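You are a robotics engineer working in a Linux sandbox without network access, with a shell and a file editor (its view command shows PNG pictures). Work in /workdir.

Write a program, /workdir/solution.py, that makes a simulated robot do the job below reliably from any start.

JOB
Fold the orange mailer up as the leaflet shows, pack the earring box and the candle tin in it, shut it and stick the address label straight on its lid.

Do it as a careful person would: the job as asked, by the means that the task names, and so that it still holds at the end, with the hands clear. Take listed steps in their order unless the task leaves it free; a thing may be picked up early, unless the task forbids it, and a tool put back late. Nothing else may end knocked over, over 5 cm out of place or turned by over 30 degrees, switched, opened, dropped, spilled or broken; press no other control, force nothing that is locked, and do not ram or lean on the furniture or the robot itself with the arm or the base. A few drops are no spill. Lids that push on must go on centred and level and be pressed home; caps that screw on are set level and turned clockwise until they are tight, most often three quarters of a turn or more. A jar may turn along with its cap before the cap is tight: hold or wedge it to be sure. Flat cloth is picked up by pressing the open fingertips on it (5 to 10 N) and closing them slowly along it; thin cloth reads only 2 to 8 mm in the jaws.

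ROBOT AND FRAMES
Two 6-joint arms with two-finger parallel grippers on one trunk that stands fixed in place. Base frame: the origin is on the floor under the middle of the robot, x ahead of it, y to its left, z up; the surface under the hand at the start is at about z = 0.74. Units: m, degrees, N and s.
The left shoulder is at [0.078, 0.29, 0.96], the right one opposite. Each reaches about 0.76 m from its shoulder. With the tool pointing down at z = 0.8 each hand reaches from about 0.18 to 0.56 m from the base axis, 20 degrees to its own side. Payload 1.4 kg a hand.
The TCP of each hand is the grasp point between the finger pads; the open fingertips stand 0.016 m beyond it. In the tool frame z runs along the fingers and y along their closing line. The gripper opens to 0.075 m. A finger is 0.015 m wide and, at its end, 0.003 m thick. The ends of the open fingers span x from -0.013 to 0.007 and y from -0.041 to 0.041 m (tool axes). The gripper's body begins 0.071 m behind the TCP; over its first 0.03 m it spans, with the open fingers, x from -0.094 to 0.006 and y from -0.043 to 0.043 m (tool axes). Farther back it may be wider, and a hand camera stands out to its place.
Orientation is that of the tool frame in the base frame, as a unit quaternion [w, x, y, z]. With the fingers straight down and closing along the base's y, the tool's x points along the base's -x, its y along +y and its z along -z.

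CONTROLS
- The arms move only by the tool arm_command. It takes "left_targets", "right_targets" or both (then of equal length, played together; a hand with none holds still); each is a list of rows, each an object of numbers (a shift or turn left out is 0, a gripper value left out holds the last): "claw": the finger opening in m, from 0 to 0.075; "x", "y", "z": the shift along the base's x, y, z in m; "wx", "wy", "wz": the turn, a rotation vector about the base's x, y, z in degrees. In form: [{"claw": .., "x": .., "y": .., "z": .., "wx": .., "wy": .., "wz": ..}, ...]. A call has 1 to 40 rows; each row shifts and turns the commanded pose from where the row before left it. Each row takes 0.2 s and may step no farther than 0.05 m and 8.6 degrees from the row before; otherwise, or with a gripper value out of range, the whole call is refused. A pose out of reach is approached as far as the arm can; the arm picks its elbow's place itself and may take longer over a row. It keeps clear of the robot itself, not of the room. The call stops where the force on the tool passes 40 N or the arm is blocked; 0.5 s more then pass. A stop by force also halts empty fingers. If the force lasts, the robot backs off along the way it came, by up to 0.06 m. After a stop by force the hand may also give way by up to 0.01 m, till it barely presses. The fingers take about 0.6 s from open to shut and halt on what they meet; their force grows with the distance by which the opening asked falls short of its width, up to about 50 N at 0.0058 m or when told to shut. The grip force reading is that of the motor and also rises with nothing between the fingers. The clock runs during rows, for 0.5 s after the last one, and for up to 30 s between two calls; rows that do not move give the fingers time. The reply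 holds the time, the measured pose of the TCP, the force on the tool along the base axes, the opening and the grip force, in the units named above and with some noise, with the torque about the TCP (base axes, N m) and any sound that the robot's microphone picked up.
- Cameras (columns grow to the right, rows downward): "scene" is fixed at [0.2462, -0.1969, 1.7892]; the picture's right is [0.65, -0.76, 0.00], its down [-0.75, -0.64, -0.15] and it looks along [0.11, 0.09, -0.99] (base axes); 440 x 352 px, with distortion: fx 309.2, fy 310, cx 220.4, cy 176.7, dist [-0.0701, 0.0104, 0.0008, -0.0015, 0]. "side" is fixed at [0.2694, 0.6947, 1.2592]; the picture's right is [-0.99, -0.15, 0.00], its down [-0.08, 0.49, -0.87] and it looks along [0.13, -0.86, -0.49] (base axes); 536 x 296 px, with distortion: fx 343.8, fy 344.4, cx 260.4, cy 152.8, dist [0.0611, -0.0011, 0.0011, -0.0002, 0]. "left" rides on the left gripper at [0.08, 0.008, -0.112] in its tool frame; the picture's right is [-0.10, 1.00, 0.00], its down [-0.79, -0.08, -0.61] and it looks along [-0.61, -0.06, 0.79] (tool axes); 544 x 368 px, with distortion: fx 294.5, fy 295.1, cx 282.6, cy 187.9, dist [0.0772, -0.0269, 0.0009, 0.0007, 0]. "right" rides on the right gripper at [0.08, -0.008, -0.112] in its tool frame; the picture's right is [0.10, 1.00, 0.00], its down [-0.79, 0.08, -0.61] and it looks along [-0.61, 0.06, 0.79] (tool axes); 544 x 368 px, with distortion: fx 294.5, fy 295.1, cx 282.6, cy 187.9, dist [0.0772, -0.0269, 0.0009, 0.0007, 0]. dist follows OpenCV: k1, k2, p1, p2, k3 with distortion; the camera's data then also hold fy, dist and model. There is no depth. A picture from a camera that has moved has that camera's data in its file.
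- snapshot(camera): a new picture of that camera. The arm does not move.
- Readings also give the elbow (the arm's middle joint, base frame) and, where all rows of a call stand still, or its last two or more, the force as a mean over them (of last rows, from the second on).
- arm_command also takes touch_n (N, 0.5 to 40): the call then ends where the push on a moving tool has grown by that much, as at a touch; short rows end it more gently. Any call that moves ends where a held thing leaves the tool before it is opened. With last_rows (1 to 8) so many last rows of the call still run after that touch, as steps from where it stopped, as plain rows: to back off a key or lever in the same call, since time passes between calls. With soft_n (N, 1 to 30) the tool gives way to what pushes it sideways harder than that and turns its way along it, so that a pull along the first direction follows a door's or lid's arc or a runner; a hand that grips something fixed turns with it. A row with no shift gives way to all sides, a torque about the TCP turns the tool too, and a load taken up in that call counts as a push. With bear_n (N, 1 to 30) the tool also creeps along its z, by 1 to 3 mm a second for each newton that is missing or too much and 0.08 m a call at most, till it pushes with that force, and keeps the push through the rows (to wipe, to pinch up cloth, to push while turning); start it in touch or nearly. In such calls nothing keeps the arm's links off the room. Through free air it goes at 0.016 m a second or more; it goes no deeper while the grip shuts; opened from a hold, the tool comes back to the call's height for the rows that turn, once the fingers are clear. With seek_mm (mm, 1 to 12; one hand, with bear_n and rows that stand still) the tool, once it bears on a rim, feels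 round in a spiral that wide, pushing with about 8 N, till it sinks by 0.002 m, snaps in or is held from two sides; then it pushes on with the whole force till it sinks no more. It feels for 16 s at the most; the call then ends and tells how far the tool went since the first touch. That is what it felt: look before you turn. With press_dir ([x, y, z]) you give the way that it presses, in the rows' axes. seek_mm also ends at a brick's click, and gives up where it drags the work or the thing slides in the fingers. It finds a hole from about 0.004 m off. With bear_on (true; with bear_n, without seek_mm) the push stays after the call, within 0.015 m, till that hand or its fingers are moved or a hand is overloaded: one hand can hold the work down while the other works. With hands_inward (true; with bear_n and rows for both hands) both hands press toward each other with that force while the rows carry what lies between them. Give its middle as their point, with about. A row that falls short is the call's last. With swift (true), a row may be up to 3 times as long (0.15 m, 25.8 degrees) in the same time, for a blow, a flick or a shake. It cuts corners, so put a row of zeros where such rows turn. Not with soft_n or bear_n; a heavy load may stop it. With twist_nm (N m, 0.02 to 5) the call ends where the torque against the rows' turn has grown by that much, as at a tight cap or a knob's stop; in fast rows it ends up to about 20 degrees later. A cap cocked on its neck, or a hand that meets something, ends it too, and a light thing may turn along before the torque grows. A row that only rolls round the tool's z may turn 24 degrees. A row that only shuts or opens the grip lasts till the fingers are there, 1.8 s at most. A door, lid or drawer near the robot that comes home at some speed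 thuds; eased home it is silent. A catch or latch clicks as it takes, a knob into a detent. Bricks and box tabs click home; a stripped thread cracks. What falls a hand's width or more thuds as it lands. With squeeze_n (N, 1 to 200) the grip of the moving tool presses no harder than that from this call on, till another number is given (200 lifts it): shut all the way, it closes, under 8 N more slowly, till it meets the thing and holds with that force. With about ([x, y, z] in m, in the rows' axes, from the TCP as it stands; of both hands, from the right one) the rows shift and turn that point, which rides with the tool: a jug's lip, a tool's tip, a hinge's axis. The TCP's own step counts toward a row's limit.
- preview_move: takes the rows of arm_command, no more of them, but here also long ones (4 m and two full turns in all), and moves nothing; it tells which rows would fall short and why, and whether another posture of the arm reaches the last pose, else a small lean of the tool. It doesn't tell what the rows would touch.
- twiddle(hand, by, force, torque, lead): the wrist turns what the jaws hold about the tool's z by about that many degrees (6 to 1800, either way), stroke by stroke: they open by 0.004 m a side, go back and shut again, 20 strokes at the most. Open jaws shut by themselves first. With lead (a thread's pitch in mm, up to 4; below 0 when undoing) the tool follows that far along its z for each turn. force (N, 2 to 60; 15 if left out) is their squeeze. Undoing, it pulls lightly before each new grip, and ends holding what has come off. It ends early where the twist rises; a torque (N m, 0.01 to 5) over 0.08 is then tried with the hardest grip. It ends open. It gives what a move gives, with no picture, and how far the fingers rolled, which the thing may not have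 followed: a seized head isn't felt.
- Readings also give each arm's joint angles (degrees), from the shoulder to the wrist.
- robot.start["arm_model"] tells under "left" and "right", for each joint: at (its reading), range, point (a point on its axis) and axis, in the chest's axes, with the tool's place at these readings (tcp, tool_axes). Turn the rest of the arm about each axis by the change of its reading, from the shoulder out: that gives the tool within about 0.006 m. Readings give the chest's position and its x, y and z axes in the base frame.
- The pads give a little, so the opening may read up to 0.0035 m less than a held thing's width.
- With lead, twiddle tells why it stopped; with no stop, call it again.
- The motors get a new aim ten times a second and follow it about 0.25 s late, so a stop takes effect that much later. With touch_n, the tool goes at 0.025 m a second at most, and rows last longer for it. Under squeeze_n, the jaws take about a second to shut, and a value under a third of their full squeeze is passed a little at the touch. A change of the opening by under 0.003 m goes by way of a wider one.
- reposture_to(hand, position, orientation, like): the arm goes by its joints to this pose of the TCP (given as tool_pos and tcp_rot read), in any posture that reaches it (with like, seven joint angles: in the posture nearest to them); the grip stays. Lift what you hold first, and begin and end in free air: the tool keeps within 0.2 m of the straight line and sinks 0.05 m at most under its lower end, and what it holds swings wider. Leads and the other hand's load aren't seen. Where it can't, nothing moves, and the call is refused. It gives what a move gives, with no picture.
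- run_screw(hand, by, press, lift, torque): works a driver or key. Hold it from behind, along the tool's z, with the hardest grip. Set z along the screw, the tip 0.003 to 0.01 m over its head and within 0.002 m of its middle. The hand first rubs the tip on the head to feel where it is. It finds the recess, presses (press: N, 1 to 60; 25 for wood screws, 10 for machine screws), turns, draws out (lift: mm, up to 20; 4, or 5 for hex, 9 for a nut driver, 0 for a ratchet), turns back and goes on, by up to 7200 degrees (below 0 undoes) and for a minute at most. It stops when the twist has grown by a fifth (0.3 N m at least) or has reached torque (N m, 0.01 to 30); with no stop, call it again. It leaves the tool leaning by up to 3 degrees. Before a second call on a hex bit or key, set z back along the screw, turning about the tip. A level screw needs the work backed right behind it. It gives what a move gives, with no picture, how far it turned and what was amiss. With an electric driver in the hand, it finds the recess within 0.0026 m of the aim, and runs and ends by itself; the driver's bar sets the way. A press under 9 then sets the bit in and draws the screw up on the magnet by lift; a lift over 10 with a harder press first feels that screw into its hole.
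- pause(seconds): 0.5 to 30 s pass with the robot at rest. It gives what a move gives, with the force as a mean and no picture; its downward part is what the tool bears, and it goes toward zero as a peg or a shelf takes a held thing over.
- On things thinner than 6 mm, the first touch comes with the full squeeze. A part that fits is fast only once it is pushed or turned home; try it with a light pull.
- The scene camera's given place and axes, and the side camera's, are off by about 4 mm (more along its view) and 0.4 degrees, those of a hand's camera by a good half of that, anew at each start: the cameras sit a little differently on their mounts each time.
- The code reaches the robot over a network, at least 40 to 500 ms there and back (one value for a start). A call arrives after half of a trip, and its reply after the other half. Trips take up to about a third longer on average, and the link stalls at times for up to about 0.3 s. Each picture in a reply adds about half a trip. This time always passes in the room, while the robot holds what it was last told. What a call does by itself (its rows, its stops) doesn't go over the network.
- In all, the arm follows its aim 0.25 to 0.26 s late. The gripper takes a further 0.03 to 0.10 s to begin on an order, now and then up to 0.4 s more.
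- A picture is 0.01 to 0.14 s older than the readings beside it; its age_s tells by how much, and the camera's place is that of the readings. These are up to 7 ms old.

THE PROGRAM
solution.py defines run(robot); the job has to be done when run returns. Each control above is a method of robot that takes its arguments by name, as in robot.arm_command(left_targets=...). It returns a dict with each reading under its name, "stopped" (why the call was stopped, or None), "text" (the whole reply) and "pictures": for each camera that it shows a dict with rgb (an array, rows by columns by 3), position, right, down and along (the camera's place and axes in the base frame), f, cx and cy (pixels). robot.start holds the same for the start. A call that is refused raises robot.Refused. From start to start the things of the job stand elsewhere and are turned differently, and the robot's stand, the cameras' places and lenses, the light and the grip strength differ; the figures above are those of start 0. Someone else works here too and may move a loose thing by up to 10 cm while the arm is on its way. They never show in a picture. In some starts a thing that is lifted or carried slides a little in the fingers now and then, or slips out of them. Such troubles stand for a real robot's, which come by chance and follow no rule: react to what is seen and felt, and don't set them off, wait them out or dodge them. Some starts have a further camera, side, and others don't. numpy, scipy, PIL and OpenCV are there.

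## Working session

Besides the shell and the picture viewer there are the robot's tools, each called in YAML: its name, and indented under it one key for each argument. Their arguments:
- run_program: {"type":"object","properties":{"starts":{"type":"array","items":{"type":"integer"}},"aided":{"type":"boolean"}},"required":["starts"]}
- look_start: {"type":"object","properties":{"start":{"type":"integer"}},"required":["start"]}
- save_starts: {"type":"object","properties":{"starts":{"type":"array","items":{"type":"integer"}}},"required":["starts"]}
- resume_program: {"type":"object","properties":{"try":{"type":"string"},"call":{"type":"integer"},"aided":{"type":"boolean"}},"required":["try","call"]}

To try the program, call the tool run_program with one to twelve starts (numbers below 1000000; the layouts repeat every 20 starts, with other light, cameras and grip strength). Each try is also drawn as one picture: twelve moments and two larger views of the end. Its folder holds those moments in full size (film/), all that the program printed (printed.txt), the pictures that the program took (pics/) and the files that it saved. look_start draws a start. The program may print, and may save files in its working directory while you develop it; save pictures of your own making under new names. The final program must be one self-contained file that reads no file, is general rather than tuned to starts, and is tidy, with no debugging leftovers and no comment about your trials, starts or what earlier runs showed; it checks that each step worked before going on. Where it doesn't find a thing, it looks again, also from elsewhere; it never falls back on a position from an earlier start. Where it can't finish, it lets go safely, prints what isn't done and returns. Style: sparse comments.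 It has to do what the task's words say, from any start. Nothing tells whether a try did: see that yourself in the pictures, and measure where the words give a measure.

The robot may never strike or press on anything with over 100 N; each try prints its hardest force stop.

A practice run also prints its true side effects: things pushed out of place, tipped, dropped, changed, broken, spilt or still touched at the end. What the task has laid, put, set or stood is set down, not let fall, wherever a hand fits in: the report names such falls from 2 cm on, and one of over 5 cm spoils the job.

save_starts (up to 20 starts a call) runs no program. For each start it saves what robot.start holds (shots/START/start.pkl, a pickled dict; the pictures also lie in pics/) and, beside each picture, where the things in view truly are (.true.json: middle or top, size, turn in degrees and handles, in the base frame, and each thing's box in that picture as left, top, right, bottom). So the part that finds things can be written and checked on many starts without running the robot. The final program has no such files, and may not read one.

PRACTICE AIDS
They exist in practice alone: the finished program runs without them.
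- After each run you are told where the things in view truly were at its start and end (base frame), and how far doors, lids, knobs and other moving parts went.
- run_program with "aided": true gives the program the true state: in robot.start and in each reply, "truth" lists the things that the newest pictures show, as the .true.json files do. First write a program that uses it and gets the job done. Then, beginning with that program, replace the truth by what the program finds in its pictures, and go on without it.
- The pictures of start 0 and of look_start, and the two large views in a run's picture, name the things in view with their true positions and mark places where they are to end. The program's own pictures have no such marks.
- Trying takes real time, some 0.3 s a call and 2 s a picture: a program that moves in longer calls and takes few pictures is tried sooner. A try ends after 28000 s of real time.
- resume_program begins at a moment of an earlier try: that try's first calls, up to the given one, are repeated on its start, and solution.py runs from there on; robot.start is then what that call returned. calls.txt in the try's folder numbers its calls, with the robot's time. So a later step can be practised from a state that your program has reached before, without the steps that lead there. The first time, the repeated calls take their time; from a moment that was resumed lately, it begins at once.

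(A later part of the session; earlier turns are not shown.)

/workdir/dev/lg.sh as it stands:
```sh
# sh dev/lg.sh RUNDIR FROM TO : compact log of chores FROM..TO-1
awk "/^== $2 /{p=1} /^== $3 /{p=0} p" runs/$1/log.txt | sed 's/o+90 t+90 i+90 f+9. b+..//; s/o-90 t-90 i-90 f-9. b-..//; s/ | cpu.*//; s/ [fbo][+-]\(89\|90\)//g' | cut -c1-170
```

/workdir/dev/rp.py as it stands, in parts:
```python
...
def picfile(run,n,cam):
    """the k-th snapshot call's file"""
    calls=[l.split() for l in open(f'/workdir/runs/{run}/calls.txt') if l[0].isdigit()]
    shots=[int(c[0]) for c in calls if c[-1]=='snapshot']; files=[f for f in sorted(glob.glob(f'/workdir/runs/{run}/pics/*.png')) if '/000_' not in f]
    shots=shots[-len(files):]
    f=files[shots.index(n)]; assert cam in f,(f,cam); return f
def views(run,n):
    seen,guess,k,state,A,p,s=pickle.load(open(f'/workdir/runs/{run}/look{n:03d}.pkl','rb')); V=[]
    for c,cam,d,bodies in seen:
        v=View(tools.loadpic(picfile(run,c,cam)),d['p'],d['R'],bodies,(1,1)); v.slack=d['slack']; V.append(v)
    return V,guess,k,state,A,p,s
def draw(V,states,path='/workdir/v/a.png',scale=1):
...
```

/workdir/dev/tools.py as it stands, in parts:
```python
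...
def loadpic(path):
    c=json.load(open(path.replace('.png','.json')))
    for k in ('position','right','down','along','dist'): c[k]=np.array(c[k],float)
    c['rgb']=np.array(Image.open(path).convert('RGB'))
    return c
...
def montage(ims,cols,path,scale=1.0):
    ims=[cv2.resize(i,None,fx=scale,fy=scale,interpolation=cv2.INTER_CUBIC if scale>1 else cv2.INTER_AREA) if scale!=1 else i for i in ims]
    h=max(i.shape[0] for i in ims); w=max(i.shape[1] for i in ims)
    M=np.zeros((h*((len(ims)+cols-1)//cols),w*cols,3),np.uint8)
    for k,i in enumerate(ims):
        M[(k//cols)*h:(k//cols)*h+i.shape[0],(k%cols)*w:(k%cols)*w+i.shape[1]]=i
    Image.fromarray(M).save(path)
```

```bash
cd /workdir; sh dev/lg.sh 074_start34 17 18 | head -32 | cut -c1-200; echo; sh dev/lg.sh 074_start22 17 18 | head -26| cut -c1-200;  echo; sh dev/lg.sh 074_start25 4 5 | grep -v "^    " | cut -c1-200; echo;  sh dev/lg.sh 074_start36 2 4 | grep -v "^    "| head -30 | cut -c1-200
```

```text
== 17 the address label call 509 t 910 cpu 38
  AT 509 (413 23 -69) s 1 leeway 30
  SEEK 512 address label (585 -209 -73) (583 -211 75 -74 0)
    516 r(274 28 79) e(-1 -4 -4) F(1 -2 1) o22.2 | (0 -2 -1) 
    519 r(277 51 78) e(-1 -0 -0) F(-0 -1 0) o22.2 | (0 -2 -1) 
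    520 r(277 53 83) e(-1 -4 -5) F(-0 -1 -1) o13.3 | (0 -2 -1) 
    521 r(277 54 84) e(-0 1 5) F(1 -0 1) o0.7 | (0 -2 -1) 
    522 r(274 5 138) e(-1 -0 2) F(-0 1 -2) o0.7 | (0 -2 -1) 
  LOOK 529 l (413 23 -69)  F89 B92 L91 T87  w+90 t-90 i-90 f-101 b-86 w-90 | true (1 -2 -1) F89 B91 L88 T92 t+93 t-93 i-86 w-94
  TROUBLE 530 the label is not in the fingers
  LOOK 535 l r (413 23 -69)  F89 B92 L91 T86  w+90 t-90 i-90 f-101 b-86 w-90 | true (1 -2 -1) F89 L88 T92 t+93 i+86 w+100 t-93 w-94
  LOOK 540 l r (413 24 -69)  F89 B92 L92 T85  w+90 t-90 i-90 f-101 b-86 w-90 | true (1 -2 -1) F89 L88 T92 t+93 i+86 w+100 t-93 w-94
  AT 542 (413 24 -69) s 1 leeway 30
  SEEK 558 address label (532 -140 -63) (422 -104 220 57 98)
    562 r(201 4 79) e(-1 -0 1) F(0 -2 1) o22.1 | (1 -2 -1) i+86
  TROUBLE 563 the label is not in front of the fingers
  LOOK 568 l r (413 22 -69)  F89 B92 L92 T85  w+90 t-90 i-90 f-101 b-86 w-90 | true (-0 -1 -1) F89 L88 T92 t+93 w+100 t-93 i-86 w-94
  LOOK 573 l r (413 22 -69)  F89 B92 L92 T85  w+90 t-90 i-90 f-101 b-86 w-90 | true (-0 -1 -1) F89 L88 T92 t+93 w+100 t-93 i-86 w-94
  AT 575 (413 22 -69) s 1 leeway 30
  TROUBLE 591 the address label is nowhere to be seen
  LOOK 596 l r (413 23 -69)  F89 B92 L92 T85  w+90 t-90 i-90 f-101 b-86 w-90 | true (1 -2 -1) F89 L88 T92 t+93 i+86 w+100 t-93 w-94
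  LOOK 601 l r (413 24 -69)  F89 B92 L93 T84  w+90 t-90 i-90 f-101 b-86 w-90 | true (1 -2 -1) F89 L88 T92 t+93 i+86 w+100 t-93 w-94
  AT 603 (413 24 -69) s 1 leeway 30
  TROUBLE 619 the address label is nowhere to be seen
  LOOK 624 l r (413 24 -69)  F89 B92 L93 T85  w+90 t-90 i-90 f-101 b-86 w-90 | true (1 -2 -1) F89 L88 T92 t+93 i+86 w+100 t-93 w-94
  LOOK 629 l r (413 24 -69)  F89 B92 L93 T85  w+90 t-90 i-90 f-101 b-86 w-90 | true (1 -2 -1) F89 L88 T92 t+93 i+86 w+100 t-93 w-94
  AT 631 (413 24 -69) s 1 leeway 30
  SEEK 647 address label (575 -110 17) (414 -105 217 58 88)
  TROUBLE 647 the right hand cannot reach [ 594. -174.  110.]
  LOOK 652 l r (413 24 -69)  F90 B92 L93 T85  w+90 t-90 i-90 f-101 b-86 w-90 | true (1 -2 -1) F89 L88 T92 t+93 i+86 w+100 t-93 w-94
  LOOK 657 l r (413 24 -69)  F89 B92 L93 T85  w+90 t-90 i-90 f-101 b-86 w-90 | true (1 -1 -1) F89 L88 T92 t+93 i+86 w+100 t-93 w-94
  AT 659 (413 24 -69) s 1 leeway 30

== 17 the address label call 574 t 1033 cpu 44
  AT 574 (393 16 -59) s 1 leeway 30
  SEEK 581 address label (556 -302 -92) (556 -298 75 -92 0)
    585 r(330 -64 79) e(-0 -1 -3) F(-1 -1 0) o21.7 | (-4 -0 0) 
    589 r(344 -44 78) e(-1 -0 1) F(-1 -2 1) o21.7 | (-4 -0 0) 
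    590 r(345 -42 83) e(-2 -3 -4) F(-1 -1 -1) o12.8 | (-4 -0 0) 
    591 r(345 -42 84) e(-1 -1 5) F(-2 -1 1) o0.5 | (-4 -0 0) 
    592 r(319 -83 138) e(-1 -1 1) F(-1 -0 -2) o0.5 | (-4 -0 0) 
  LOOK 597 l (392 16 -59)  F90 B91 L91 T85  w+90  w-90 | true (-4 -0 0) F89 B91 L92 T88 t+93 w+102 t-93 i-87 w-92
  LOOK 601 (392 16 -59)  F90 B91 L91 T85  w+90  w-90 | true (-4 -0 0) F89 L92 T88 t+93 w+102 t-93 i-87 w-92
  TROUBLE 601 the mailer does not look as it should
  LOOK 607 l r (393 17 -60)  F89 B92 L92 T85  w+90  w-90 | true (-4 -1 1) F89 L92 t+93 w+102 t-93 i-87 w-92
  LOOK 612 l r (393 17 -60)  F89 B91 L92 T85  w+90  w-90 | true (-4 -1 1) F89 L92 t+93 w+102 t-93 i-87 w-92
  AT 614 (393 17 -60) s 1 leeway 30
  SEEK 630 address label (771 -58 -180) (426 -110 208 123 101)
  TROUBLE 630 the right hand cannot reach [772.   9. 110.]
  LOOK 635 l r (393 17 -59)  F89 B92 L92 T85  w+90  w-90 | true (-4 -1 0) F89 B91 L92 T88 t+93 t-93 i-87 w-92
  LOOK 640 l r (393 16 -59)  F89 B92 L92 T85  w+90  w-90 | true (-4 -0 0) F89 B91 L92 T88 t+93 t-93 i-87 w-92
  AT 642 (393 16 -59) s 1 leeway 30
  SEEK 658 address label (771 -56 -179) (428 -110 208 123 102)
  TROUBLE 658 the right hand cannot reach [770.  10. 110.]
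  LOOK 663 l r (393 16 -59)  F89 B92 L92 T85  w+90  w-90 | true (-5 -1 0) F89 B91 L92 T88 t+93 t-93 i-87 w-92
  LOOK 668 l r (393 16 -59)  F89 B92 L92 T85  w+90  w-90 | true (-5 -1 0) F89 B91 L92 T88 t+93 t-93 i-87 w-92
  AT 670 (393 16 -59) s 1 leeway 30
  SEEK 686 address label (772 -58 -180) (423 -110 208 124 101)
  TROUBLE 686 the right hand cannot reach [772.  10. 110.]

== 4 the right ears call 143 t 278 cpu 11
  SHOVE 143 (391 -11 -16) (400 20 -90)
  LOOK 146 (391 -11 -16)  F58 B73 | true (-0 1 -0) F60 B71 L4
  LOOK 158 l r (406 21 -91)  F60 B74 | true (-1 -2 0) F60 L4
  AT 158 (406 21 -91) s 1 leeway 27
  LOOK 160 (406 21 -91)  F60 B74 | true (-1 -2 0) F60 B73 L4
  LOOK 166 r (407 18 -92)  F89 B75 | true (-1 -1 0) F90 B73 L4
  LOOK 182 l r (411 18 -93)  F61 B68 f+48 b+85 | true (-1 -1 0) F61 B67 L4 f+93 b+88
  AT 182 (411 18 -93) s 1 leeway 30
  LOOK 184 (411 18 -93)  F60 B68 L3 f+48 b+85 | true (-1 -1 0) F61 B67 L4 f+93
  LOOK 189 r (413 16 -94)  F82 B69 L3 f+48 b+85 | true (-1 -2 -0) F90 B68 f+93 b+87
  LOOK 206 l r (417 16 -94)  F61 B65 L3 f+51 b+86 | true (-1 -1 0) F61 f+97 b+88
  AT 206 (417 16 -94) s 1 leeway 30
  LOOK 208 (416 15 -94)  F61 B64 L3 f+51 b+86 | true (-2 -0 -0) F61 B63 L4 f+97
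  LOOK 215 r (415 11 -95)  F83 B66 L3 f+51 b+85 | true (-1 -1 -0) F90 B65 f+97 b+87
  LOOK 232 l r (421 11 -96)  F61 B68 L3 f+54 b+88 | true (-1 -2 -0) F61 f+97
  AT 232 (421 11 -96) s 1 leeway 30
  LOOK 234 (420 11 -95)  F61 B67 L3 f+54 b+88 | true (-1 -1 -1) F61 B67 L4 f+97
  LOOK 239 r (422 9 -96)  F90 B69 L3 f+54 b+86 | true (-1 -1 -0) F90 B67 f+97
  LOOK 256 l r (427 8 -97)  F61 B67 L4 f+54 b+97 | true (-1 -1 -0) F61 f+97 b+96
  TROUBLE 256 the mailer has not taken the fold
GAVE UP the right ears

== 2 creasing the back wall call 115 t 161 cpu 11
  AT 115 (384 -21 15) s 1 leeway 30
  LOOK 117 (384 -20 15) ob B47 | true (-3 3 0) t48 B47
  LOOK 119 (384 -20 15) ob B47 | true (-3 2 0) t48 B47
  JUMP 124 orange mailer (18 -47)
  LOOK 129 l r (393 -19 17) ob B82 | true (-5 2 -0) t82 B82 b-0
== 3 the front wall call 129 t 208 cpu 12
  SHOVE 129 (393 -19 17) (380 20 40)
  LOOK 132 (393 -18 17) ob B82 | true (-5 2 -0) t82 B82 b+0 b-0
  LOOK 134 (392 -18 17) ob B82 | true (-4 2 -0) t82 B82
  ! 135 None right hand out of reach, approached as far as the arm can: row 2 (row 2: the arm would meet the robot's body; short by 0.006 m and 0.0 degrees)
  ! 139 None right hand out of reach, approached as far as the arm can: row 1 (row 1: the arm would meet the robot's body; short by 0.017 m and 3.0 degrees)
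  ! 142 None right hand out of reach, approached as far as the arm can: row 1 (row 1: the arm would meet the robot's body; short by 0.022 m and 4.0 degrees)
  ! 145 None right hand out of reach, approached as far as the arm can: row 1 (row 1: the arm would meet the robot's body; short by 0.03 m and 6.0 degrees)
  ! 148 None right hand out of reach, approached as far as the arm can: row 1 (row 1: the arm would meet the robot's body; short by 0.036 m and 7.0 degrees)
  TROUBLE 148 a move was stopped: out of reach
  LOOK 160 l r (393 -18 18) ob B81 | true (-4 2 -0) t81 B81
  SHOVE 160 (393 -18 18) (380 20 40)
  LOOK 163 (393 -17 18) ob B81 | true (-4 2 -0) t81 B81
  LOOK 165 (392 -17 18) ob B81 | true (-3 2 0) t81 B81
  ! 166 None right hand out of reach, approached as far as the arm can: row 3 (row 3: the arm would meet the robot's body; short by 0.004 m and 1.0 degrees)
  ! 169 None right hand out of reach, approached as far as the arm can: row 2 (row 2: the arm would meet the robot's body; short by 0.003 m and 0.0 degrees)
  ! 172 None right hand out of reach, approached as far as the arm can: row 1 (row 1: the arm would meet the robot's body; short by 0.008 m and 2.0 degrees)
  ! 175 None right hand out of reach, approached as far as the arm can: row 1 (row 1: the arm would meet the robot's body; short by 0.017 m and 3.0 degrees)
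  ! 178 None right hand out of reach, approached as far as the arm can: row 1 (row 1: the arm would meet the robot's body; short by 0.028 m and 5.0 degrees)
  ! 181 None right hand out of reach, approached as far as the arm can: row 1 (row 1: the arm would meet the robot's body; short by 0.038 m and 7.0 degrees)
  TROUBLE 181 a move was stopped: out of reach
  LOOK 193 l r (393 -16 19) ob B81 | true (-2 2 1) t81 B81
  SHOVE 193 (393 -16 19) (380 20 40)
  LOOK 196 (394 -15 19) ob B81 | true (-3 2 1) t81 B81
```

```bash
cd /workdir; cat src/vision.py; cat dev/rp.py; cat dev/lk.py
```

```text
from card import *

# ---------------------------------------------------------------- pictures


class View:
    """A picture, the camera's place and axes (right, down, along), and how far these may be off."""

    def __init__(self, picture, p, R, bodies, slack):
        self.p, self.R, self.slack = p, R, np.repeat(slack, 3)
        self.f = np.array([picture['f'], picture.get('fy', picture['f'])])
        self.c = np.array([picture['cx'], picture['cy']])
        self.dist = np.asarray(picture.get('dist', np.zeros(5)), float)
        self.rgb = picture['rgb'].astype(np.float32)
        soft = cv2.GaussianBlur(self.rgb, (0, 0), 0.6)
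        self.orange = (soft[..., 0] - soft[..., 2]) / (soft.sum(2) + 20)
        self.light = np.log(soft[..., 0] + 12)
        self.open = np.ones(self.orange.shape, np.uint8)
        for centres, radii in bodies:
            depth = (centres - p) @ R[:, 2]
            for uv, r, z in zip(self.project(centres), radii, depth):
                if z > r + 5:
                    cv2.circle(self.open, tuple(uv.round().astype(int).tolist()), int(self.f[0] * (r + 3) / z + 2), 0, -1)
        self.vote = np.clip((self.orange - 0.27) / 0.06, -1, 1)
        self.vote[(self.open == 0) & (self.vote < 0)] = 0

    def project(self, points):
        d = (points - self.p) @ self.R
        xy = d[..., :2] / np.maximum(d[..., 2:], 15)
        x, y = np.clip(xy[..., 0], -1.2, 1.2), np.clip(xy[..., 1], -1.2, 1.2)
        k1, k2, p1, p2, k3 = self.dist
        r2 = np.minimum(x * x + y * y, 1.5)
        skew = np.stack([2 * p1 * x * y + p2 * (r2 + 2 * x * x), p1 * (r2 + 2 * y * y) + 2 * p2 * x * y], -1)
        return (xy * (1 + r2 * (k1 + r2 * (k2 + r2 * k3)))[..., None] + skew) * self.f + self.c

    def at(self, image, uv, outside=np.nan):
        flat = uv.reshape(-1, 2).astype(np.float32)
        return map_coordinates(image, flat.T[::-1], np.float32, order=1, cval=outside).reshape(uv.shape[:-1])

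    def cover(self, frames):
        """The pixels that the panels cover."""
        mask = np.zeros(self.orange.shape, np.uint8)
        for name, (R, t) in frames.items():
            corners = SLABS[name] @ R.T + t
            if ((corners - self.p) @ self.R[:, 2]).max() > 15:
                hull = cv2.convexHull((self.project(corners) * 8).astype(np.int32))
                cv2.fillConvexPoly(mask, hull, 1, shift=3)
        return mask

    def shift(self, step):
        self.p, self.R = self.p + step[:3], turn(step[3:]) @ self.R


# ---------------------------------------------------------------- fitting the mailer to pictures

def _rim():
    """Points along the panels' edges: panel, place, outward direction, and whether the card is cut there."""
    rows = []
    for k, (_, _, _, outline) in enumerate(PANELS.values()):
        for a, b in zip(outline, np.roll(outline, -1, 0)):
            count = int((norm(b - a) - 1) / 4)
            for t in (np.arange(count) + 0.5) / max(count, 1):
                p, out = a + t * (b - a), np.cross(b - a, [0, 0, 1]) / norm(b - a)
                rows.append((k, p, out, owner(p + 1.2 * out) < 0))
    return [np.array(column) for column in zip(*rows)]


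def _owners():
    chart = np.full((1200, 1200), -1, np.int32)
    for k, (_, _, _, outline) in enumerate(PANELS.values()):
        cv2.fillPoly(chart, [(outline[:, :2] * 2 + 600).round().astype(np.int32)], k)
    return chart


def owner(points):
    """The number of the panel at these places of the flat blank, or -1."""
    ij = np.clip(points * 2 + 600.5, 0, 1199).astype(int)
    return OWNERS[ij[..., 1], ij[..., 0]]


OWNERS = _owners()
SLABS = {n: np.vstack([p[3] + [0, 0, CARD / 2], p[3] - [0, 0, CARD / 2]]) for n, p in PANELS.items()}
RIM_PANEL, RIM, RIM_OUT, RIM_CUT = _rim()


def tipped(angle):
    """The base's frame when it is tipped up about the back crease."""
    R, crease = rx(-angle), PANELS['back'][1]
    return R, crease - R @ crease


def pose_of(state):
    return np.array([state['x'], state['y'], state['yaw']])


def posed(state, pose):
    return dict(state, x=pose[0], y=pose[1], yaw=pose[2])


def shape(state):
    """The panels' frames in the world. The mailer rests on its base, or with on_back on its back wall."""
    R, t = place(pose_of(state))
    if state.get('on_back'):
        Rb, tb = tipped(state['back'])
        R, t = R @ Rb, t + R @ tb
    return fold(state, R, t)


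def rim_of(frames):
    R = np.array([f[0] for f in frames.values()])[RIM_PANEL]
    t = np.array([f[1] for f in frames.values()])[RIM_PANEL]
    return np.einsum('nij,nj->ni', R, RIM) + t, np.einsum('nij,nj->ni', R, RIM_OUT), R[:, :, 2]


def hidden(view, frames, points, panels):
    """Which of these points of these panels lie behind another panel."""
    behind = np.zeros(len(points), bool)
    for k, (R, t) in enumerate(frames.values()):
        eye, local = (view.p - t) @ R, (points - t) @ R
        share = (CARD / 2 - eye[2]) / (local[:, 2] - eye[2] + 1e-9)
        near = (share > 0) & ((1 - share) * norm(local - eye) > 2) & (panels != k)
        behind |= near & (owner(eye + share[:, None] * (local - eye)) == k)
    return behind


def edges(view, frames, reach):
    """Seeks the mailer's outline and its dark cut edges within reach (mm) of where the model has them.

    Returns the rim points found, their places, the picture's normals there and the distance along these in pixels,
    which of them are outline, and which rim points were sought.
    """
    mid, out, face = rim_of(frames)
    ray = mid - view.p
    depth = ray @ view.R[:, 2]
    scale = view.f[0] / np.maximum(depth, 15)
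    face = face * -np.sign((out * ray).sum(1) * (face * ray).sum(1))[:, None]
    corner = mid + face * CARD / 2
    uv = view.project(corner)
    along = view.project(corner + np.cross(out, face)) - uv
    length = norm(along) + 1e-9
    along /= length[:, None]
    normal = along[:, ::-1] * [1, -1]
    normal *= np.sign(((view.project(corner + out + face) - uv) * normal).sum(1))[:, None]
    band = ((uv - view.project(mid)) * normal).sum(1)
    cover = view.cover(frames)
    usable = (depth > 60) & (length > 0.3 * scale) & (view.at(view.open, uv, 0) > 0.9)
    outline = usable & (view.at(cover, uv + 2.2 * normal) + view.at(cover, uv + 5 * normal) < 0.3)
    line = usable & ~outline & RIM_CUT & ((out * ray).sum(1) < 0) & (band > 0.6)
    line[line] = ~hidden(view, frames, mid[line], RIM_PANEL[line])
    sought = np.flatnonzero(outline | line)
    if not len(sought):
        return sought, mid[sought], normal[sought], depth[sought], outline[sought], sought
    outline, normal, along, band = outline[sought], normal[sought], along[sought], band[sought]
    points = np.where(outline[:, None], corner[sought], mid[sought])
    far = np.clip(reach * scale[sought], 2.5, 45)
    s = np.arange(-np.ceil(far.max()) - 1, np.ceil(far.max()) + 1.1, 0.5)
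    track = view.project(points)[:, None] + normal[:, None] * s[:, None]
    score = np.zeros(track.shape[:2], np.float32)
    o, n = track[outline], normal[outline, None]
    inner, outer = view.at(view.orange, o - 1.2 * n), view.at(view.orange, o + 1.2 * n)
    score[outline] = (inner - outer) / 0.09 * (inner > 0.24) * (outer < 0.3) * (view.at(view.open, o + 2 * n, 0) > 0.9)
    o, wide = track[~outline], (normal * (band[:, None] + 1.8))[~outline, None]
    step = (along * np.maximum(band, 0.8)[:, None])[~outline, None]
    dark = sum(view.at(view.light, o + k * step) for k in (-2, -1, 0, 1, 2)) / 5
    sides = np.minimum(view.at(view.light, o - wide), view.at(view.light, o + wide))
    score[~outline] = (sides - dark) / 0.12 * (view.at(view.open, o, 0) > 0.9)
    score = np.nan_to_num(score)
    pull = np.minimum(score, 1.5 + 0.3 * score) * (1 - 0.4 * (s / far[:, None]) ** 2) * (np.abs(s) <= far[:, None])
    best = np.clip(pull.argmax(1), 2, len(s) - 3)
    rows = np.arange(len(best))
    peak = np.maximum(score[rows[:, None], best[:, None] + np.arange(-2, 3)] - 0.5 * score[rows, best, None], 0)
    miss = s[best] + 0.5 * peak @ np.arange(-2, 3) / (peak.sum(1) + 1e-9)
    # against the table the blue channel places the outline without the bias of a colour ratio
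    around = np.arange(-2, 2.1, 0.5)
    blue = np.diff(view.at(view.rgb[..., 2], view.project(points)[:, None] + normal[:, None] * (miss[:, None] + around)[..., None]))
    blue = np.maximum(np.nan_to_num(blue), 0)
    miss += np.where(outline & (blue.sum(1) > 30), blue ** 2 @ (around[1:] - 0.25) / ((blue ** 2).sum(1) + 1e-9), 0)
    found = pull[rows, best] > 0.9
    return sought[found], points[found], normal[found], miss[found], outline[found], sought


def fit(views, state, slack, reaches=(10, 6, 4, 2.5, 2), prior=None):
    """Adjusts the state's entries named in slack, and the cameras, to the edges. Returns the state and the evidence."""
    state, prior, names = dict(state), prior or state, list(slack)
    count = len(names)
    stiff = 1 / np.concatenate([[slack[n] for n in names]] + [np.r_[v.slack, 0.4] for v in views]) ** 2
    total = np.r_[[state[n] - prior[n] for n in names], np.zeros(7 * len(views))]
    for reach in reaches:
        frames = shape(state)
        mid = rim_of(frames)[0]
        motion = np.array([(rim_of(shape({**state, n: state[n] + 0.01}))[0] - mid) * 100 for n in names]).reshape(count, len(mid), 3)
        blocks, misses, pixels, seen, asked = [], [], [], [], []
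        for k, view in enumerate(views):
            which, points, normal, miss, outline, sought = edges(view, frames, reach)
            d = (points - view.p) @ view.R
            g = np.c_[normal, -(normal * d[:, :2]).sum(1) / d[:, 2]] * view.f[0] / d[:, 2:] @ view.R.T
            J = np.zeros((len(which), len(total)))
            J[:, :count] = np.einsum('kni,ni->nk', motion[:, which], g)
            J[:, count + 7 * k:count + 7 * k + 7] = np.c_[-g, -np.radians(np.cross(points - view.p, g)), outline]
            blocks.append(J)
            misses.append(miss - outline * total[count + 7 * k + 6])
            pixels.append(view.f[0] / d[:, 2])
            seen.append(which)
            asked.append(sought)
        J, miss, pixels = np.vstack(blocks), np.concatenate(misses), np.concatenate(pixels)
        noise = np.hypot(0.4, 0.5 * pixels)
        step = np.zeros(len(total))
        for share in (0.6, 0.4, 0.25, 0.25):
            rest = miss - J @ step
            trust = 1 / (1 + (rest / np.maximum(1.2 * noise, share * reach * pixels)) ** 2) ** 2 / (2.5 * noise) ** 2
            information = J.T * trust @ J
            step = np.linalg.solve(information + np.diag(stiff), J.T * trust @ miss - stiff * total)
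        total += step
        for n, change in zip(names, step):
            state[n] += change
        for k, view in enumerate(views):
            view.shift(step[count + 7 * k:count + 7 * k + 6])
    good = np.concatenate(seen)[np.abs(miss - J @ step) < 2.5 * noise]
    spread = np.sqrt(np.diag(np.linalg.inv(information + np.diag(stiff))))
    tally = lambda which: dict(zip(NAMES, np.bincount(RIM_PANEL[which], minlength=len(NAMES))))
    return state, dict(found=tally(good), sought=tally(np.concatenate(asked)), spread=dict(zip(names, spread)),
                       information=information, total=total)


def match(views, state):
    """How well the mailer in this state covers the orange of the pictures, in square mm."""
    frames = shape(state)
    middle = frames['base'][1] + [0, 0, 40]
    return sum((norm(middle - v.p) / v.f[0]) ** 2 * v.vote[v.cover(frames) > 0].sum() for v in views)


# ---------------------------------------------------------------- calibration

ERROR_MEAN = np.array([0] * 10 + [-0.8, 0, -0.5, -0.5, 1.8, 0, 0, 0])
ERROR_SPREAD = np.array([0.3, 0.35, 0.2, 2.6, 1.8, 2.2, 10, 4, 2, 0.12, 0.6, 0.4, 0.8, 0.8, 2.3, 0.13, 0.15, 0.12])


def camera_of(picture):
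    u, _, v = np.linalg.svd(np.c_[picture['right'], picture['down'], picture['along']])
    return 1000 * np.array(picture['position']) - TABLE, u @ v


def joints_of(arm, picture):
    """The arm's readings when it took this picture."""
    p, R = camera_of(picture)
    R = R @ arm.lens[1].T
    return solve(p - R @ arm.lens[0], R, arm.sg)[0]


def calibrate(arms, sights, pose):
    """Finds the arms' errors from camera poses fitted to the blank at this pose. Returns its better pose and the misfit."""
    def misfit(x):
        for arm, error in zip(arms, x[3:].reshape(2, -1)):
            arm.correct(ERROR_MEAN + error * ERROR_SPREAD)
        R, t = place(pose + x[:3] * [9, 9, 0.5])
        R = R @ rz(-pose[2])
        rest = [x]
        for arm, q, drag, view, weight in sights:
            p, Rc = arm.camera(q, drag)
            rest.append(weight @ np.r_[p - R @ (view.p - place(pose)[1]) - t, unturn(Rc @ (R @ view.R).T)])
        return np.concatenate(rest)

    start = np.concatenate([np.zeros(3)] + [(a.error - ERROR_MEAN) / ERROR_SPREAD for a in arms])
    x = least_squares(misfit, start, loss='soft_l1', f_scale=2.5, ftol=1e-3, max_nfev=12).x
    return pose + x[:3] * [9, 9, 0.5], np.sqrt(np.mean(misfit(x)[len(x):] ** 2))


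def weight_of(evidence):
    """The weight of a fitted camera pose, allowing for the arm's play."""
    doubt = np.linalg.inv(evidence['information'] + np.diag([1e-4] * 6 + [6]))[:6, :6]
    return np.linalg.cholesky(np.linalg.inv(0.5 * doubt + np.diag([0.35] * 3 + [0.06] * 3) ** 2)).T


# ---------------------------------------------------------------- the table and the things on it

CELL = 3.0
GRID = np.stack(np.meshgrid(np.arange(60, 1000, CELL), np.arange(-750, 750, CELL), [0], indexing='ij'), -1)[:, :, 0]
BOX, TIN, LABEL = 'earring box', 'candle tin', 'address label'
GOODS = (BOX, TIN)
GOODS_HEIGHT, LABEL_HEIGHT = 17, 75
PRINTER = np.array([0, 45, 0]), np.array([120, 140])


def disc(radius):
    return cv2.getStructuringElement(cv2.MORPH_ELLIPSE, (2 * int(radius) + 1,) * 2)


def ring(low, high):
    r = norm(GRID[:25, :25] - GRID[12, 12])
    kernel = ((r >= low) & (r <= high)).astype(np.float32)
    return kernel / kernel.sum()


def block(x, y, *heights):
    return np.array([(i * x / 2, j * y / 2, z) for z in heights for i, j in ((-1, -1), (1, -1), (1, 1), (-1, 1))])


def within(p, x, y):
    return (np.abs(p[..., 0]) <= x / 2) & (np.abs(p[..., 1]) <= y / 2)


def scan(view, cue, z, pattern, size, yaws, allowed=True):
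    """The pose at which the cue, seen from above at height z, best follows the pattern (+1 high, -1 low)."""
    half = int(size / CELL)
    top = np.pad(view.at(cue, view.project(GRID + [0, 0, z]), 0), half)
    local = GRID[:2 * half + 1, :2 * half + 1] - GRID[half, half]
    best = -np.inf, None
    for yaw in yaws:
        kernel = pattern(local @ rz(yaw)).astype(np.float32)
        kernel /= np.where(kernel > 0, (kernel > 0).sum(), (kernel < 0).sum())
        score = np.where(allowed, cv2.matchTemplate(top, kernel, cv2.TM_CCORR), -9)
        i, j = np.unravel_index(score.argmax(), score.shape)
        best = max(best, (score[i, j], (*GRID[i, j, :2], yaw)))
    return np.array(best[1]), best[0]


def hug(view, cue, corners, pose, plane=(EYE, np.zeros(3))):
    """Shifts and turns a convex thing until the cue drops most across its outline. Returns the pose and that drop.

    A fourth entry of the pose adds so many percent to the thing's distance from the camera.
    """
    def drop(pose, depth):
        R, t = place(pose)
        points = (corners @ R.T + t) @ plane[0].T + plane[1]
        points += sum(pose[3:]) / 100 * (points.mean(0) - view.p)
        hull = cv2.convexHull(view.project(points).astype(np.float32))[:, 0]
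        side = np.roll(hull, -1, 0) - hull
        length = norm(side) + 1e-6
        out = side[:, ::-1] * [1, -1] / length[:, None] * max(0.8, depth * view.f[0] / norm(points[0] - view.p))
        rim = hull + side * np.linspace(0.08, 0.92, 9)[:, None, None]
        step = np.tanh(view.at(cue, rim - out) - view.at(cue, rim + out)) * view.at(view.open, rim, 0)
        return np.nan_to_num(step).mean(0) @ length / length.sum()

    moves = np.diag([1, 1, 1.5, 1][:len(pose)])
    for depth, step in ((4, 3), (2, 1.2), (1, 0.5), (0.7, 0.2)):
        for _ in range(12):
            tries = pose + step * np.r_[0 * moves[:1], moves, -moves]
            scores = [drop(p, depth) for p in tries]
            if max(scores) < scores[0] + 1e-5:
                break
            pose = tries[np.argmax(scores)]
    return pose, drop(pose, 2)


def find_mailer(view, state, yaws):
    """The state moved to where the picture shows the mailer's silhouette, or None."""
    R, t = place(pose_of(state))
    local = GRID[:201, :201] - GRID[100, 100]
    chart = hidden(view, shape(state), local.reshape(-1, 3) @ R.T + t - [0, 0, 2], -1).reshape(201, 201).astype(np.uint8)
    chart = 2.0 * chart - cv2.dilate(chart, disc(4))
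    pattern = lambda p: chart[tuple(np.clip(p[..., :2] / CELL + 100.5, 0, 200).astype(int).transpose(2, 0, 1))]
    pose, score = scan(view, view.vote, 0, pattern, 285, yaws)
    return posed(state, pose) if score > 0.5 else None


def find(view, name, allowed=True, height=0):
    """Pose of a thing that stands at this height and how sure that is (over 1 for a clear sight), or None."""
    r, g, b = cv2.GaussianBlur(view.rgb, (0, 0), 0.6).transpose(2, 0, 1)
    z = LABEL_HEIGHT if name == LABEL else height + GOODS_HEIGHT
    allowed = allowed & (cv2.erode(view.at(view.open, view.project(GRID + [0, 0, z]), 0), disc(4)) > 0.5)
    white = np.percentile(r[view.open > 0], 85)
    if name == BOX:
        cue = cv2.morphologyEx(np.clip((b - g) / (r + g + b + 20) / 0.1, 0, 1.5), cv2.MORPH_CLOSE, disc(1))
        pose, score = scan(view, cue * view.open, z - 3, lambda p: 2.0 * within(p, 56, 40) - within(p, 80, 64), 52,
                           range(0, 180, 15), allowed)
        pose, drop = hug(view, cue, block(56, 40, height, z), pose)
        sure = min(score / 0.7, drop / 0.55)
    elif name == TIN:
        mean = lambda cue, low, high: cv2.filter2D(view.at(cue, view.project(GRID + [0, 0, z]), np.median(cue)), -1,
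                                                   ring(low, high))
        red = (r - b) / white
        # a bright orange picture on a dark disc with a paler rim
        score = np.min([(mean(red, 0, 10) - mean(red, 17, 22)) / 0.16, (mean(view.light, 0, 10) - mean(view.light, 17, 21)) / 0.3,
                        (mean(view.light, 27, 33) - mean(view.light, 17, 21)) / 0.3], 0) * allowed
        pose = GRID[np.unravel_index(score.argmax(), score.shape)]
        pose, drop = hug(view, -view.light / 0.35, np.c_[polar(22.3, np.arange(0, 360, 20)).T, np.full(18, z)], pose)
        sure = min(score.max(), drop / 0.3)
    else:
        cue = np.tanh((view.light - np.log(0.62 * white + 12)) / 0.25) * view.open
        pose, score = scan(view, cue, z, lambda p: 1.0 * within(p - [0, 10, 0], 54, 54) - (
            within(p - [0, 30, 0], 88, 84) & ~within(p, 62, 82)), 90, range(-180, 180, 8), allowed)
        pose, drop = hug(view, view.light / 0.5, block(56, 76, z), pose)
        sure = min(score / 1.3, drop / 0.5)
    return (pose, sure) if sure > 0.6 else None


def bare_table(view, card):
    """The cells of the grid that the picture shows, and those of them that are bare table or under the card."""
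    uv = view.project(GRID)
    tone = cv2.GaussianBlur(np.log(view.rgb + 20), (0, 0), 0.7)
    slope = np.hypot(*[cv2.Sobel(tone, -1, dx, 1 - dx) / 8 for dx in (0, 1)]).max(2)
    light, tint = view.at(view.rgb.sum(2), uv, 0), view.at(view.orange, uv, 1)
    seen = cv2.erode(view.at(view.open, uv, 0), disc(2)) > 0.9
    plain = seen & (view.at(slope, uv, 1) < 0.045)
    middle = plain & ~card & within(GRID - [470, 0, 0], 240, 800)
    if middle.sum() < 300:
        return card, card
    bright, glare = np.percentile(light[middle], 75), view.at(view.rgb[..., 0], uv, 0) > 247
    middle &= light > 0.7 * bright
    usual = np.median(tint[middle & ~glare if (middle & ~glare).sum() > 200 else middle])
    plain &= (light > 0.33 * bright) & ((np.abs(tint - usual) < 0.055) | glare & (tint < usual))
    _, parts, sizes, _ = cv2.connectedComponentsWithStats((~plain).astype(np.uint8))
    return seen, plain | (sizes[parts, cv2.CC_STAT_AREA] < 25) | card


class Room:
    """What stands still: the table's front and right edges, low things on it, and boards that lean back."""

    def __init__(self, fixed, others, state, things):
        x, y = GRID[:, 0, 0], GRID[0, :, 1]
        local = lambda pose: (GRID - place(pose)[1]) @ rz(pose[2])
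        card = cv2.dilate((owner(local(pose_of(state))) >= 0).astype(np.uint8), disc(5)) > 0
        seen, bare = np.zeros((2, *card.shape), bool)
        for views in (fixed, others):
            unknown = ~seen
            for view in views:
                shown, free = bare_table(view, card)
                seen, bare = seen | shown, bare | free & unknown
        bare[x < 170] = False
        for name in set(GOODS) & set(things):
            bare |= norm(local(things[name])) < 48
        parts = cv2.connectedComponents(cv2.morphologyEx(bare.astype(np.uint8), cv2.MORPH_OPEN, disc(4)), connectivity=4)[1]
        self.bare = cv2.dilate((parts == np.bincount(parts[parts > 0]).argmax()).astype(np.uint8), disc(1)) > 0
        self.front = self.edge(self.bare[:, np.abs(y) < 420], x, 420)
        self.right = self.edge(self.bare[x < 800].T, y, things[LABEL][1] - 80 if LABEL in things else -350)
        taken = seen & ~self.bare & (GRID[..., 0] > self.front + 30) & (GRID[..., 1] > self.right + 30)
        taken &= (GRID[..., 0] < 840) & (GRID[..., 1] < 640)
        low, tall = np.zeros((2, *card.shape), np.uint8)
        if LABEL in things:
            printer = local(things[LABEL]) - PRINTER[0]
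            taken &= ~within(printer, *(PRINTER[1] + 90))
            low[within(printer, *PRINTER[1])] = 1
        for outline in cv2.findContours(taken.astype(np.uint8), cv2.RETR_EXTERNAL, cv2.CHAIN_APPROX_SIMPLE)[0]:
            hull = cv2.convexHull(outline)
            if cv2.contourArea(hull) * CELL ** 2 > 2500:
                kind = tall if x[outline[:, 0, 1].max()] > 830 else low
                cv2.drawContours(kind, [hull if np.ptp(hull[:, 0], axis=0).max() * CELL < 520 else outline], 0, 1, -1)
        tall = cv2.dilate(tall, np.ones((1, 25), np.uint8))
        tall[x > 830] = 1
        away = lambda mask: np.minimum(cv2.distanceTransform(mask, cv2.DIST_L2, 5) * CELL, 999)
        self.low, self.tall = away(1 - low), away(1 - tall) - away(tall)

    @staticmethod
    def edge(bare, places, latest):
        """Where most columns first show table."""
        starts = places[bare.argmax(0)[bare.any(0)]]
        starts = np.r_[starts[starts < latest], latest]
        return np.median(starts[np.abs(starts - max(starts, key=lambda v: (np.abs(starts - v) < 7).sum())) < 7])

    def gaps(self, centres, radii=0):
        """The distance of each sphere from the things on the table and from the wall beside it."""
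        i, j = np.clip(((centres[:, :2] - GRID[0, 0, :2]) / CELL + 0.5).astype(int), 0, np.array(GRID.shape[:2]) - 1).T
        z = centres[:, 2]
        return np.minimum(np.minimum(np.hypot(self.low[i, j], np.maximum(z - 80, 0)), (self.tall[i, j] + 0.45 * z) / 1.1),
                          centres[:, 1] - self.right + 10) - radii
"""offline replay helpers"""
import sys,pickle,glob,re,json; sys.path[:0]=['/workdir/src','/workdir/dev']
from task import *
import tools
from mock import M
np.set_printoptions(suppress=True,precision=1,linewidth=200)
def job(run,k,cls=Job):
    n=int(run.split('start')[1]); d=pickle.load(open(f'/workdir/runs/{run}/job{k:02d}.pkl','rb'))
    m=M(pickle.load(open(f'/workdir/shots/0/start.pkl','rb'))); j=cls(m)
    for h,a in d.pop('arms').items(): j.arms[h].__dict__.update(a); m.P[h]=[*j.arms[h].sent,j.arms[h].claw]
    room=d.pop('room'); j.room=Room.__new__(Room); j.room.__dict__.update(room); j.__dict__.update(d); return j
def picfile(run,n,cam):
    """the k-th snapshot call's file"""
    calls=[l.split() for l in open(f'/workdir/runs/{run}/calls.txt') if l[0].isdigit()]
    shots=[int(c[0]) for c in calls if c[-1]=='snapshot']; files=[f for f in sorted(glob.glob(f'/workdir/runs/{run}/pics/*.png')) if '/000_' not in f]
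    shots=shots[-len(files):]
    f=files[shots.index(n)]; assert cam in f,(f,cam); return f
def views(run,n):
    seen,guess,k,state,A,p,s=pickle.load(open(f'/workdir/runs/{run}/look{n:03d}.pkl','rb')); V=[]
    for c,cam,d,bodies in seen:
        v=View(tools.loadpic(picfile(run,c,cam)),d['p'],d['R'],bodies,(1,1)); v.slack=d['slack']; V.append(v)
    return V,guess,k,state,A,p,s
def draw(V,states,path='/workdir/v/a.png',scale=1):
    ims=[]
    for v in V:
        im=cv2.resize(v.rgb.astype(np.uint8),None,fx=scale,fy=scale,interpolation=cv2.INTER_CUBIC)
        for st,col in zip(states,((0,255,0),(0,80,255),(255,0,255))):
            for n,(R,t) in shape(st).items():
                P=PANELS[n][3]@R.T+t
                if ((P-v.p)@v.R[:,2]).min()>15: cv2.polylines(im,[((v.project(P)+.5)*scale*8-4).astype(np.int32)],True,col,1,cv2.LINE_AA,3)
        ims.append(im)
    tools.montage(ims,len(ims),path)
"""re-run look() on saved looks: python dev/lk.py RUN.. ; prints those that are off"""
from rp import *
import os,time
def relook(run,n,j):
    V,guess,k,state,A,p,s=views(run,n); it=iter(V); j.view=lambda *a:next(it); j.state=guess; j.s=s
    try: j.look(*['left']*(len(V)-1),**k)
    except Trouble as t: return str(t),A,p,V
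    return j.state,A,p,V
if __name__=='__main__':
  for run in sys.argv[1:]:
    j=job(run,max(int(f[-6:-4]) for f in glob.glob(f'/workdir/runs/{run}/job*.pkl'))); t0=time.process_time(); c=0
    for f in sorted(glob.glob(f'/workdir/runs/{run}/look*.pkl')):
        n=int(f[-7:-4]); st,A,p,V=relook(run,n,j); c+=1
        if isinstance(st,str): print(run,n,st); continue
        bad={k:(round(st[k]),round(a)) for k,a in A.items() if abs(st[k]-a)>(12 if 'ear' in k or 'wing' in k else 7)}
        if bad: print(run,n,len(V),bad)
    print(run,c,'looks cpu %.0f'%(time.process_time()-t0))
```

```bash
cd /workdir; cat > /tmp/a.py <<'E'
import sys; sys.path.insert(0,'dev')
from rp import *
ims=[tools.loadpic(picfile('074_start34',530,'left'))['rgb'], tools.loadpic(picfile('074_start22',598,'left'))['rgb'],tools.loadpic(picfile('074_start22',601,'scene'))['rgb']]
V,guess,k,state,A,p,s=views('074_start25',182)
draw(V,[state,{**state,**A}],'v/b.png')
tools.montage(ims,3,'v/a.png')
E
python /tmp/a.py
```

```text
(no output)
```

View /workdir/v/a.png

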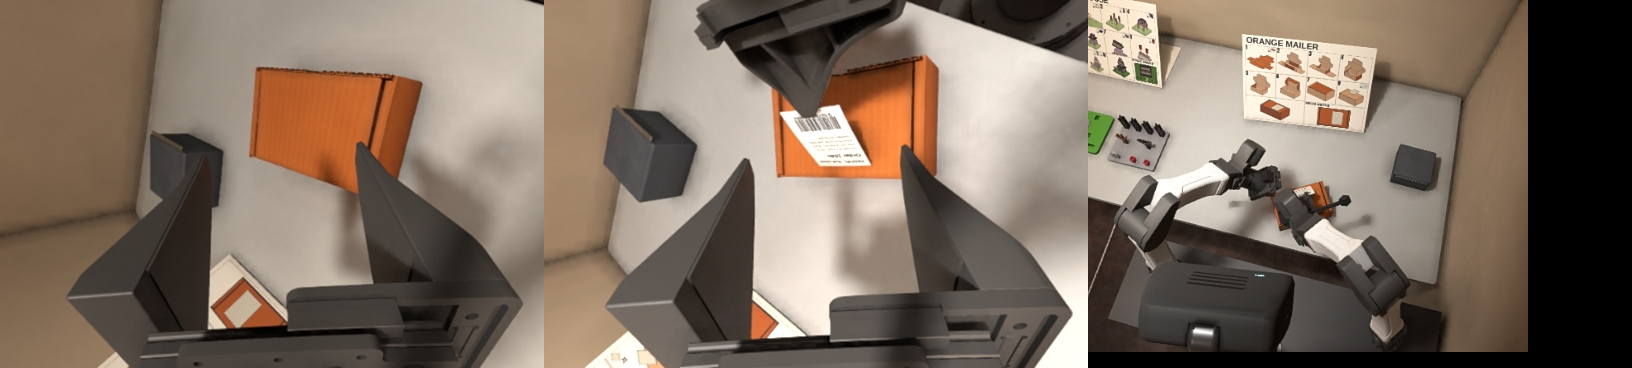

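View /workdir/v/b.png

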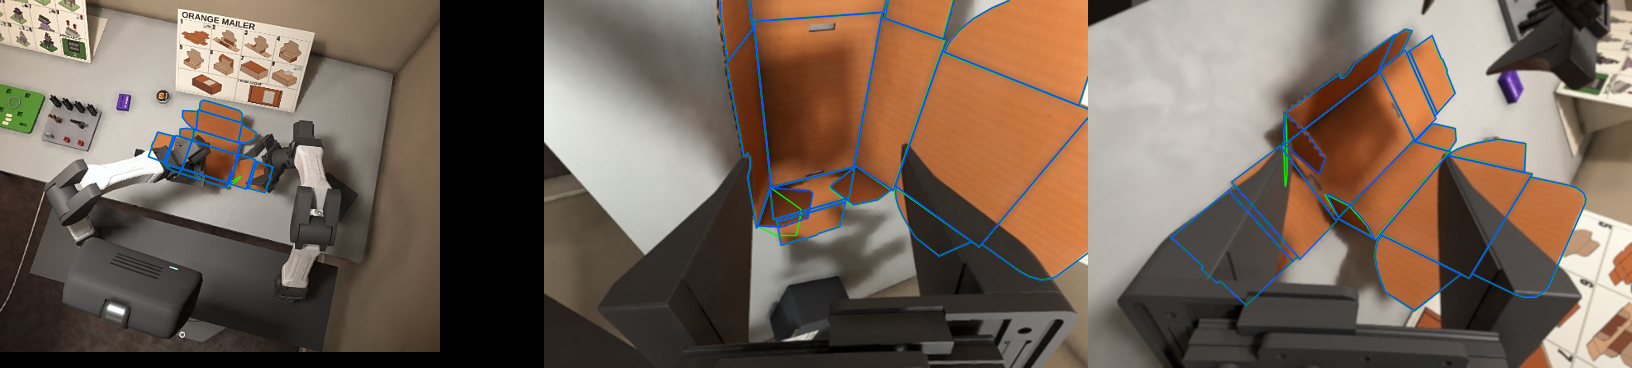

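```bash
cd /workdir; grep -l "robot's body" runs/0[5-7]*/log.txt; grep -h "robot's body" runs/0[5-7]*/log.txt | cut -c1-60 | awk '{print $2,$4}' | tr '\n' ';'; sed -n 1,14p runs/074_start36/log.txt | cut -c1-200; awk '/^== 3/{p=1} p' runs/074_start36/log.txt | head -22 | cut -c1-220; ls runs/074_start36 | head -30 | tr '\n' ' '; sed -n 1,12p runs/074_start36/calls.txt
```

```text
runs/072_start16/log.txt
runs/074_start36/log.txt
83 right;86 right;89 right;92 right;95 right;98 right;101 right;5 left;7 left;135 right;139 right;142 right;145 right;148 right;166 right;169 right;172 right;175 right;178 right;181 right;199 right;202 right;205 right;208 right;211 right;214 right;232 right;236 right;239 right;242 right;== 0 finding the things call 0 t 0 cpu 0
  ! 5 None left hand out of reach, approached as far as the arm can: row 5 (row 5: the arm would meet the robot's body; short by 0.012 m and 7.0 degrees)
  ! 7 None left hand out of reach, approached as far as the arm can: row 1 (row 1: the arm would meet the robot's body; short by 0.012 m and 6.0 degrees)
  SEEK 54 earring box (435 336 40) (428 333 8 -140 0)
  SEEK 54 candle tin (504 243 -15) (497 241 8 -52 0)
  SEEK 54 address label (301 -236 -129) (298 -234 75 -129 0)
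  room 183.0 -480.0
== 1 raising the back wall call 54 t 65 cpu 5
    60 l(104 -194 30) e(-0 0 -0) F(1 1 1) o71.8 | (3 2 0) 
    61 l(99 -203 4) e(1 -0 1) F(2 3 1) o71.8 | (3 2 0) 
    62 l(99 -203 4) e(-0 -3 1) F(-0 1 1) o46.0 | (3 2 0) 
    63 l(99 -203 42) e(1 -1 0) F(2 1 -2) o46.0 | (3 2 0) 
    67 l(264 -315 24) e(1 -0 -2) F(1 -0 1) o46.0 | (3 2 0) 
    68 l(264 -315 4) e(2 2 1) F(-0 2 4) o46.0 | (3 2 0) 
== 3 the front wall call 129 t 208 cpu 12
  SHOVE 129 (393 -19 17) (380 20 40)
  LOOK 132 (393 -18 17) ob B82 | true (-5 2 -0) t82 B82 b+0 b-0 | cpu 0.2
    133 r(-85 165 15) e(0 -0 0) F(-0 -1 1) o3.1 l(85 165 15) e(1 2 -1) F(0 -1 1) o2.0 | (-5 2 -0) t82 b+0 b-0
  LOOK 134 (392 -18 17) ob B82 | true (-4 2 -0) t82 B82 | cpu 0.2
  ! 135 None right hand out of reach, approached as far as the arm can: row 2 (row 2: the arm would meet the robot's body; short by 0.006 m and 0.0 degrees)
    138 r(-85 165 3) e(-2 -2 1) F(-2 -2 8) o3.1 l(85 165 3) e(0 2 -0) F(-1 1 5) o2.0 | (-5 2 -0) t82 
  ! 139 None right hand out of reach, approached as far as the arm can: row 1 (row 1: the arm would meet the robot's body; short by 0.017 m and 3.0 degrees)
  ! 142 None right hand out of reach, approached as far as the arm can: row 1 (row 1: the arm would meet the robot's body; short by 0.022 m and 4.0 degrees)
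  ! 145 None right hand out of reach, approached as far as the arm can: row 1 (row 1: the arm would meet the robot's body; short by 0.03 m and 6.0 degrees)
  ! 148 None right hand out of reach, approached as far as the arm can: row 1 (row 1: the arm would meet the robot's body; short by 0.036 m and 7.0 degrees)
    148 r(-106 166 3) e(18 -2 2)r(0 0 -6) F(1 1 1) o3.1 l(62 188 3) e(6 -4 1)r(-1 -1 0) F(4 -3 2) o2.0 | (-3 3 0) t81 
  TROUBLE 148 a move was stopped: out of reach
  LOOK 160 l r (393 -18 18) ob B81 | true (-4 2 -0) t81 B81 | cpu 0.4
  SHOVE 160 (393 -18 18) (380 20 40)
  LOOK 163 (393 -17 18) ob B81 | true (-4 2 -0) t81 B81 | cpu 0.2
    164 r(-85 165 15) e(-1 0 1) F(-0 0 2) o1.6 l(85 165 15) e(-0 1 0) F(-1 1 2) o2.9 | (-4 2 -0) t81 
  LOOK 165 (392 -17 18) ob B81 | true (-3 2 0) t81 B81 | cpu 0.2
  ! 166 None right hand out of reach, approached as far as the arm can: row 3 (row 3: the arm would meet the robot's body; short by 0.004 m and 1.0 degrees)
  ! 169 None right hand out of reach, approached as far as the arm can: row 2 (row 2: the arm would meet the robot's body; short by 0.003 m and 0.0 degrees)
    171 r(-85 165 3) e(-1 0 2) F(1 -0 3) o1.6 l(85 165 3) e(-1 2 0) F(-0 0 2) o2.9 | (-4 2 -0) t81 
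  ! 172 None right hand out of reach, approached as far as the arm can: row 1 (row 1: the arm would meet the robot's body; short by 0.008 m and 2.0 degrees)
calls.txt film film.png job01.pkl job02.pkl job03.pkl log.txt look072.pkl look074.pkl look083.pkl look085.pkl look087.pkl look096.pkl look098.pkl look102.pkl look115.pkl look117.pkl look119.pkl look129.pkl look132.pkl look134.pkl look160.pkl look163.pkl look165.pkl look193.pkl look196.pkl look198.pkl look226.pkl look229.pkl look231.pkl 1 2.2 s arm_command
2 4.0 s arm_command
3 4.0 s snapshot
4 4.3 s snapshot
5 6.1 s arm_command
6 6.8 s reposture_to
7 7.6 s arm_command
8 8.4 s reposture_to
9 10.7 s arm_command
10 11.8 s pause
11 11.8 s snapshot
12 14.1 s arm_command
```

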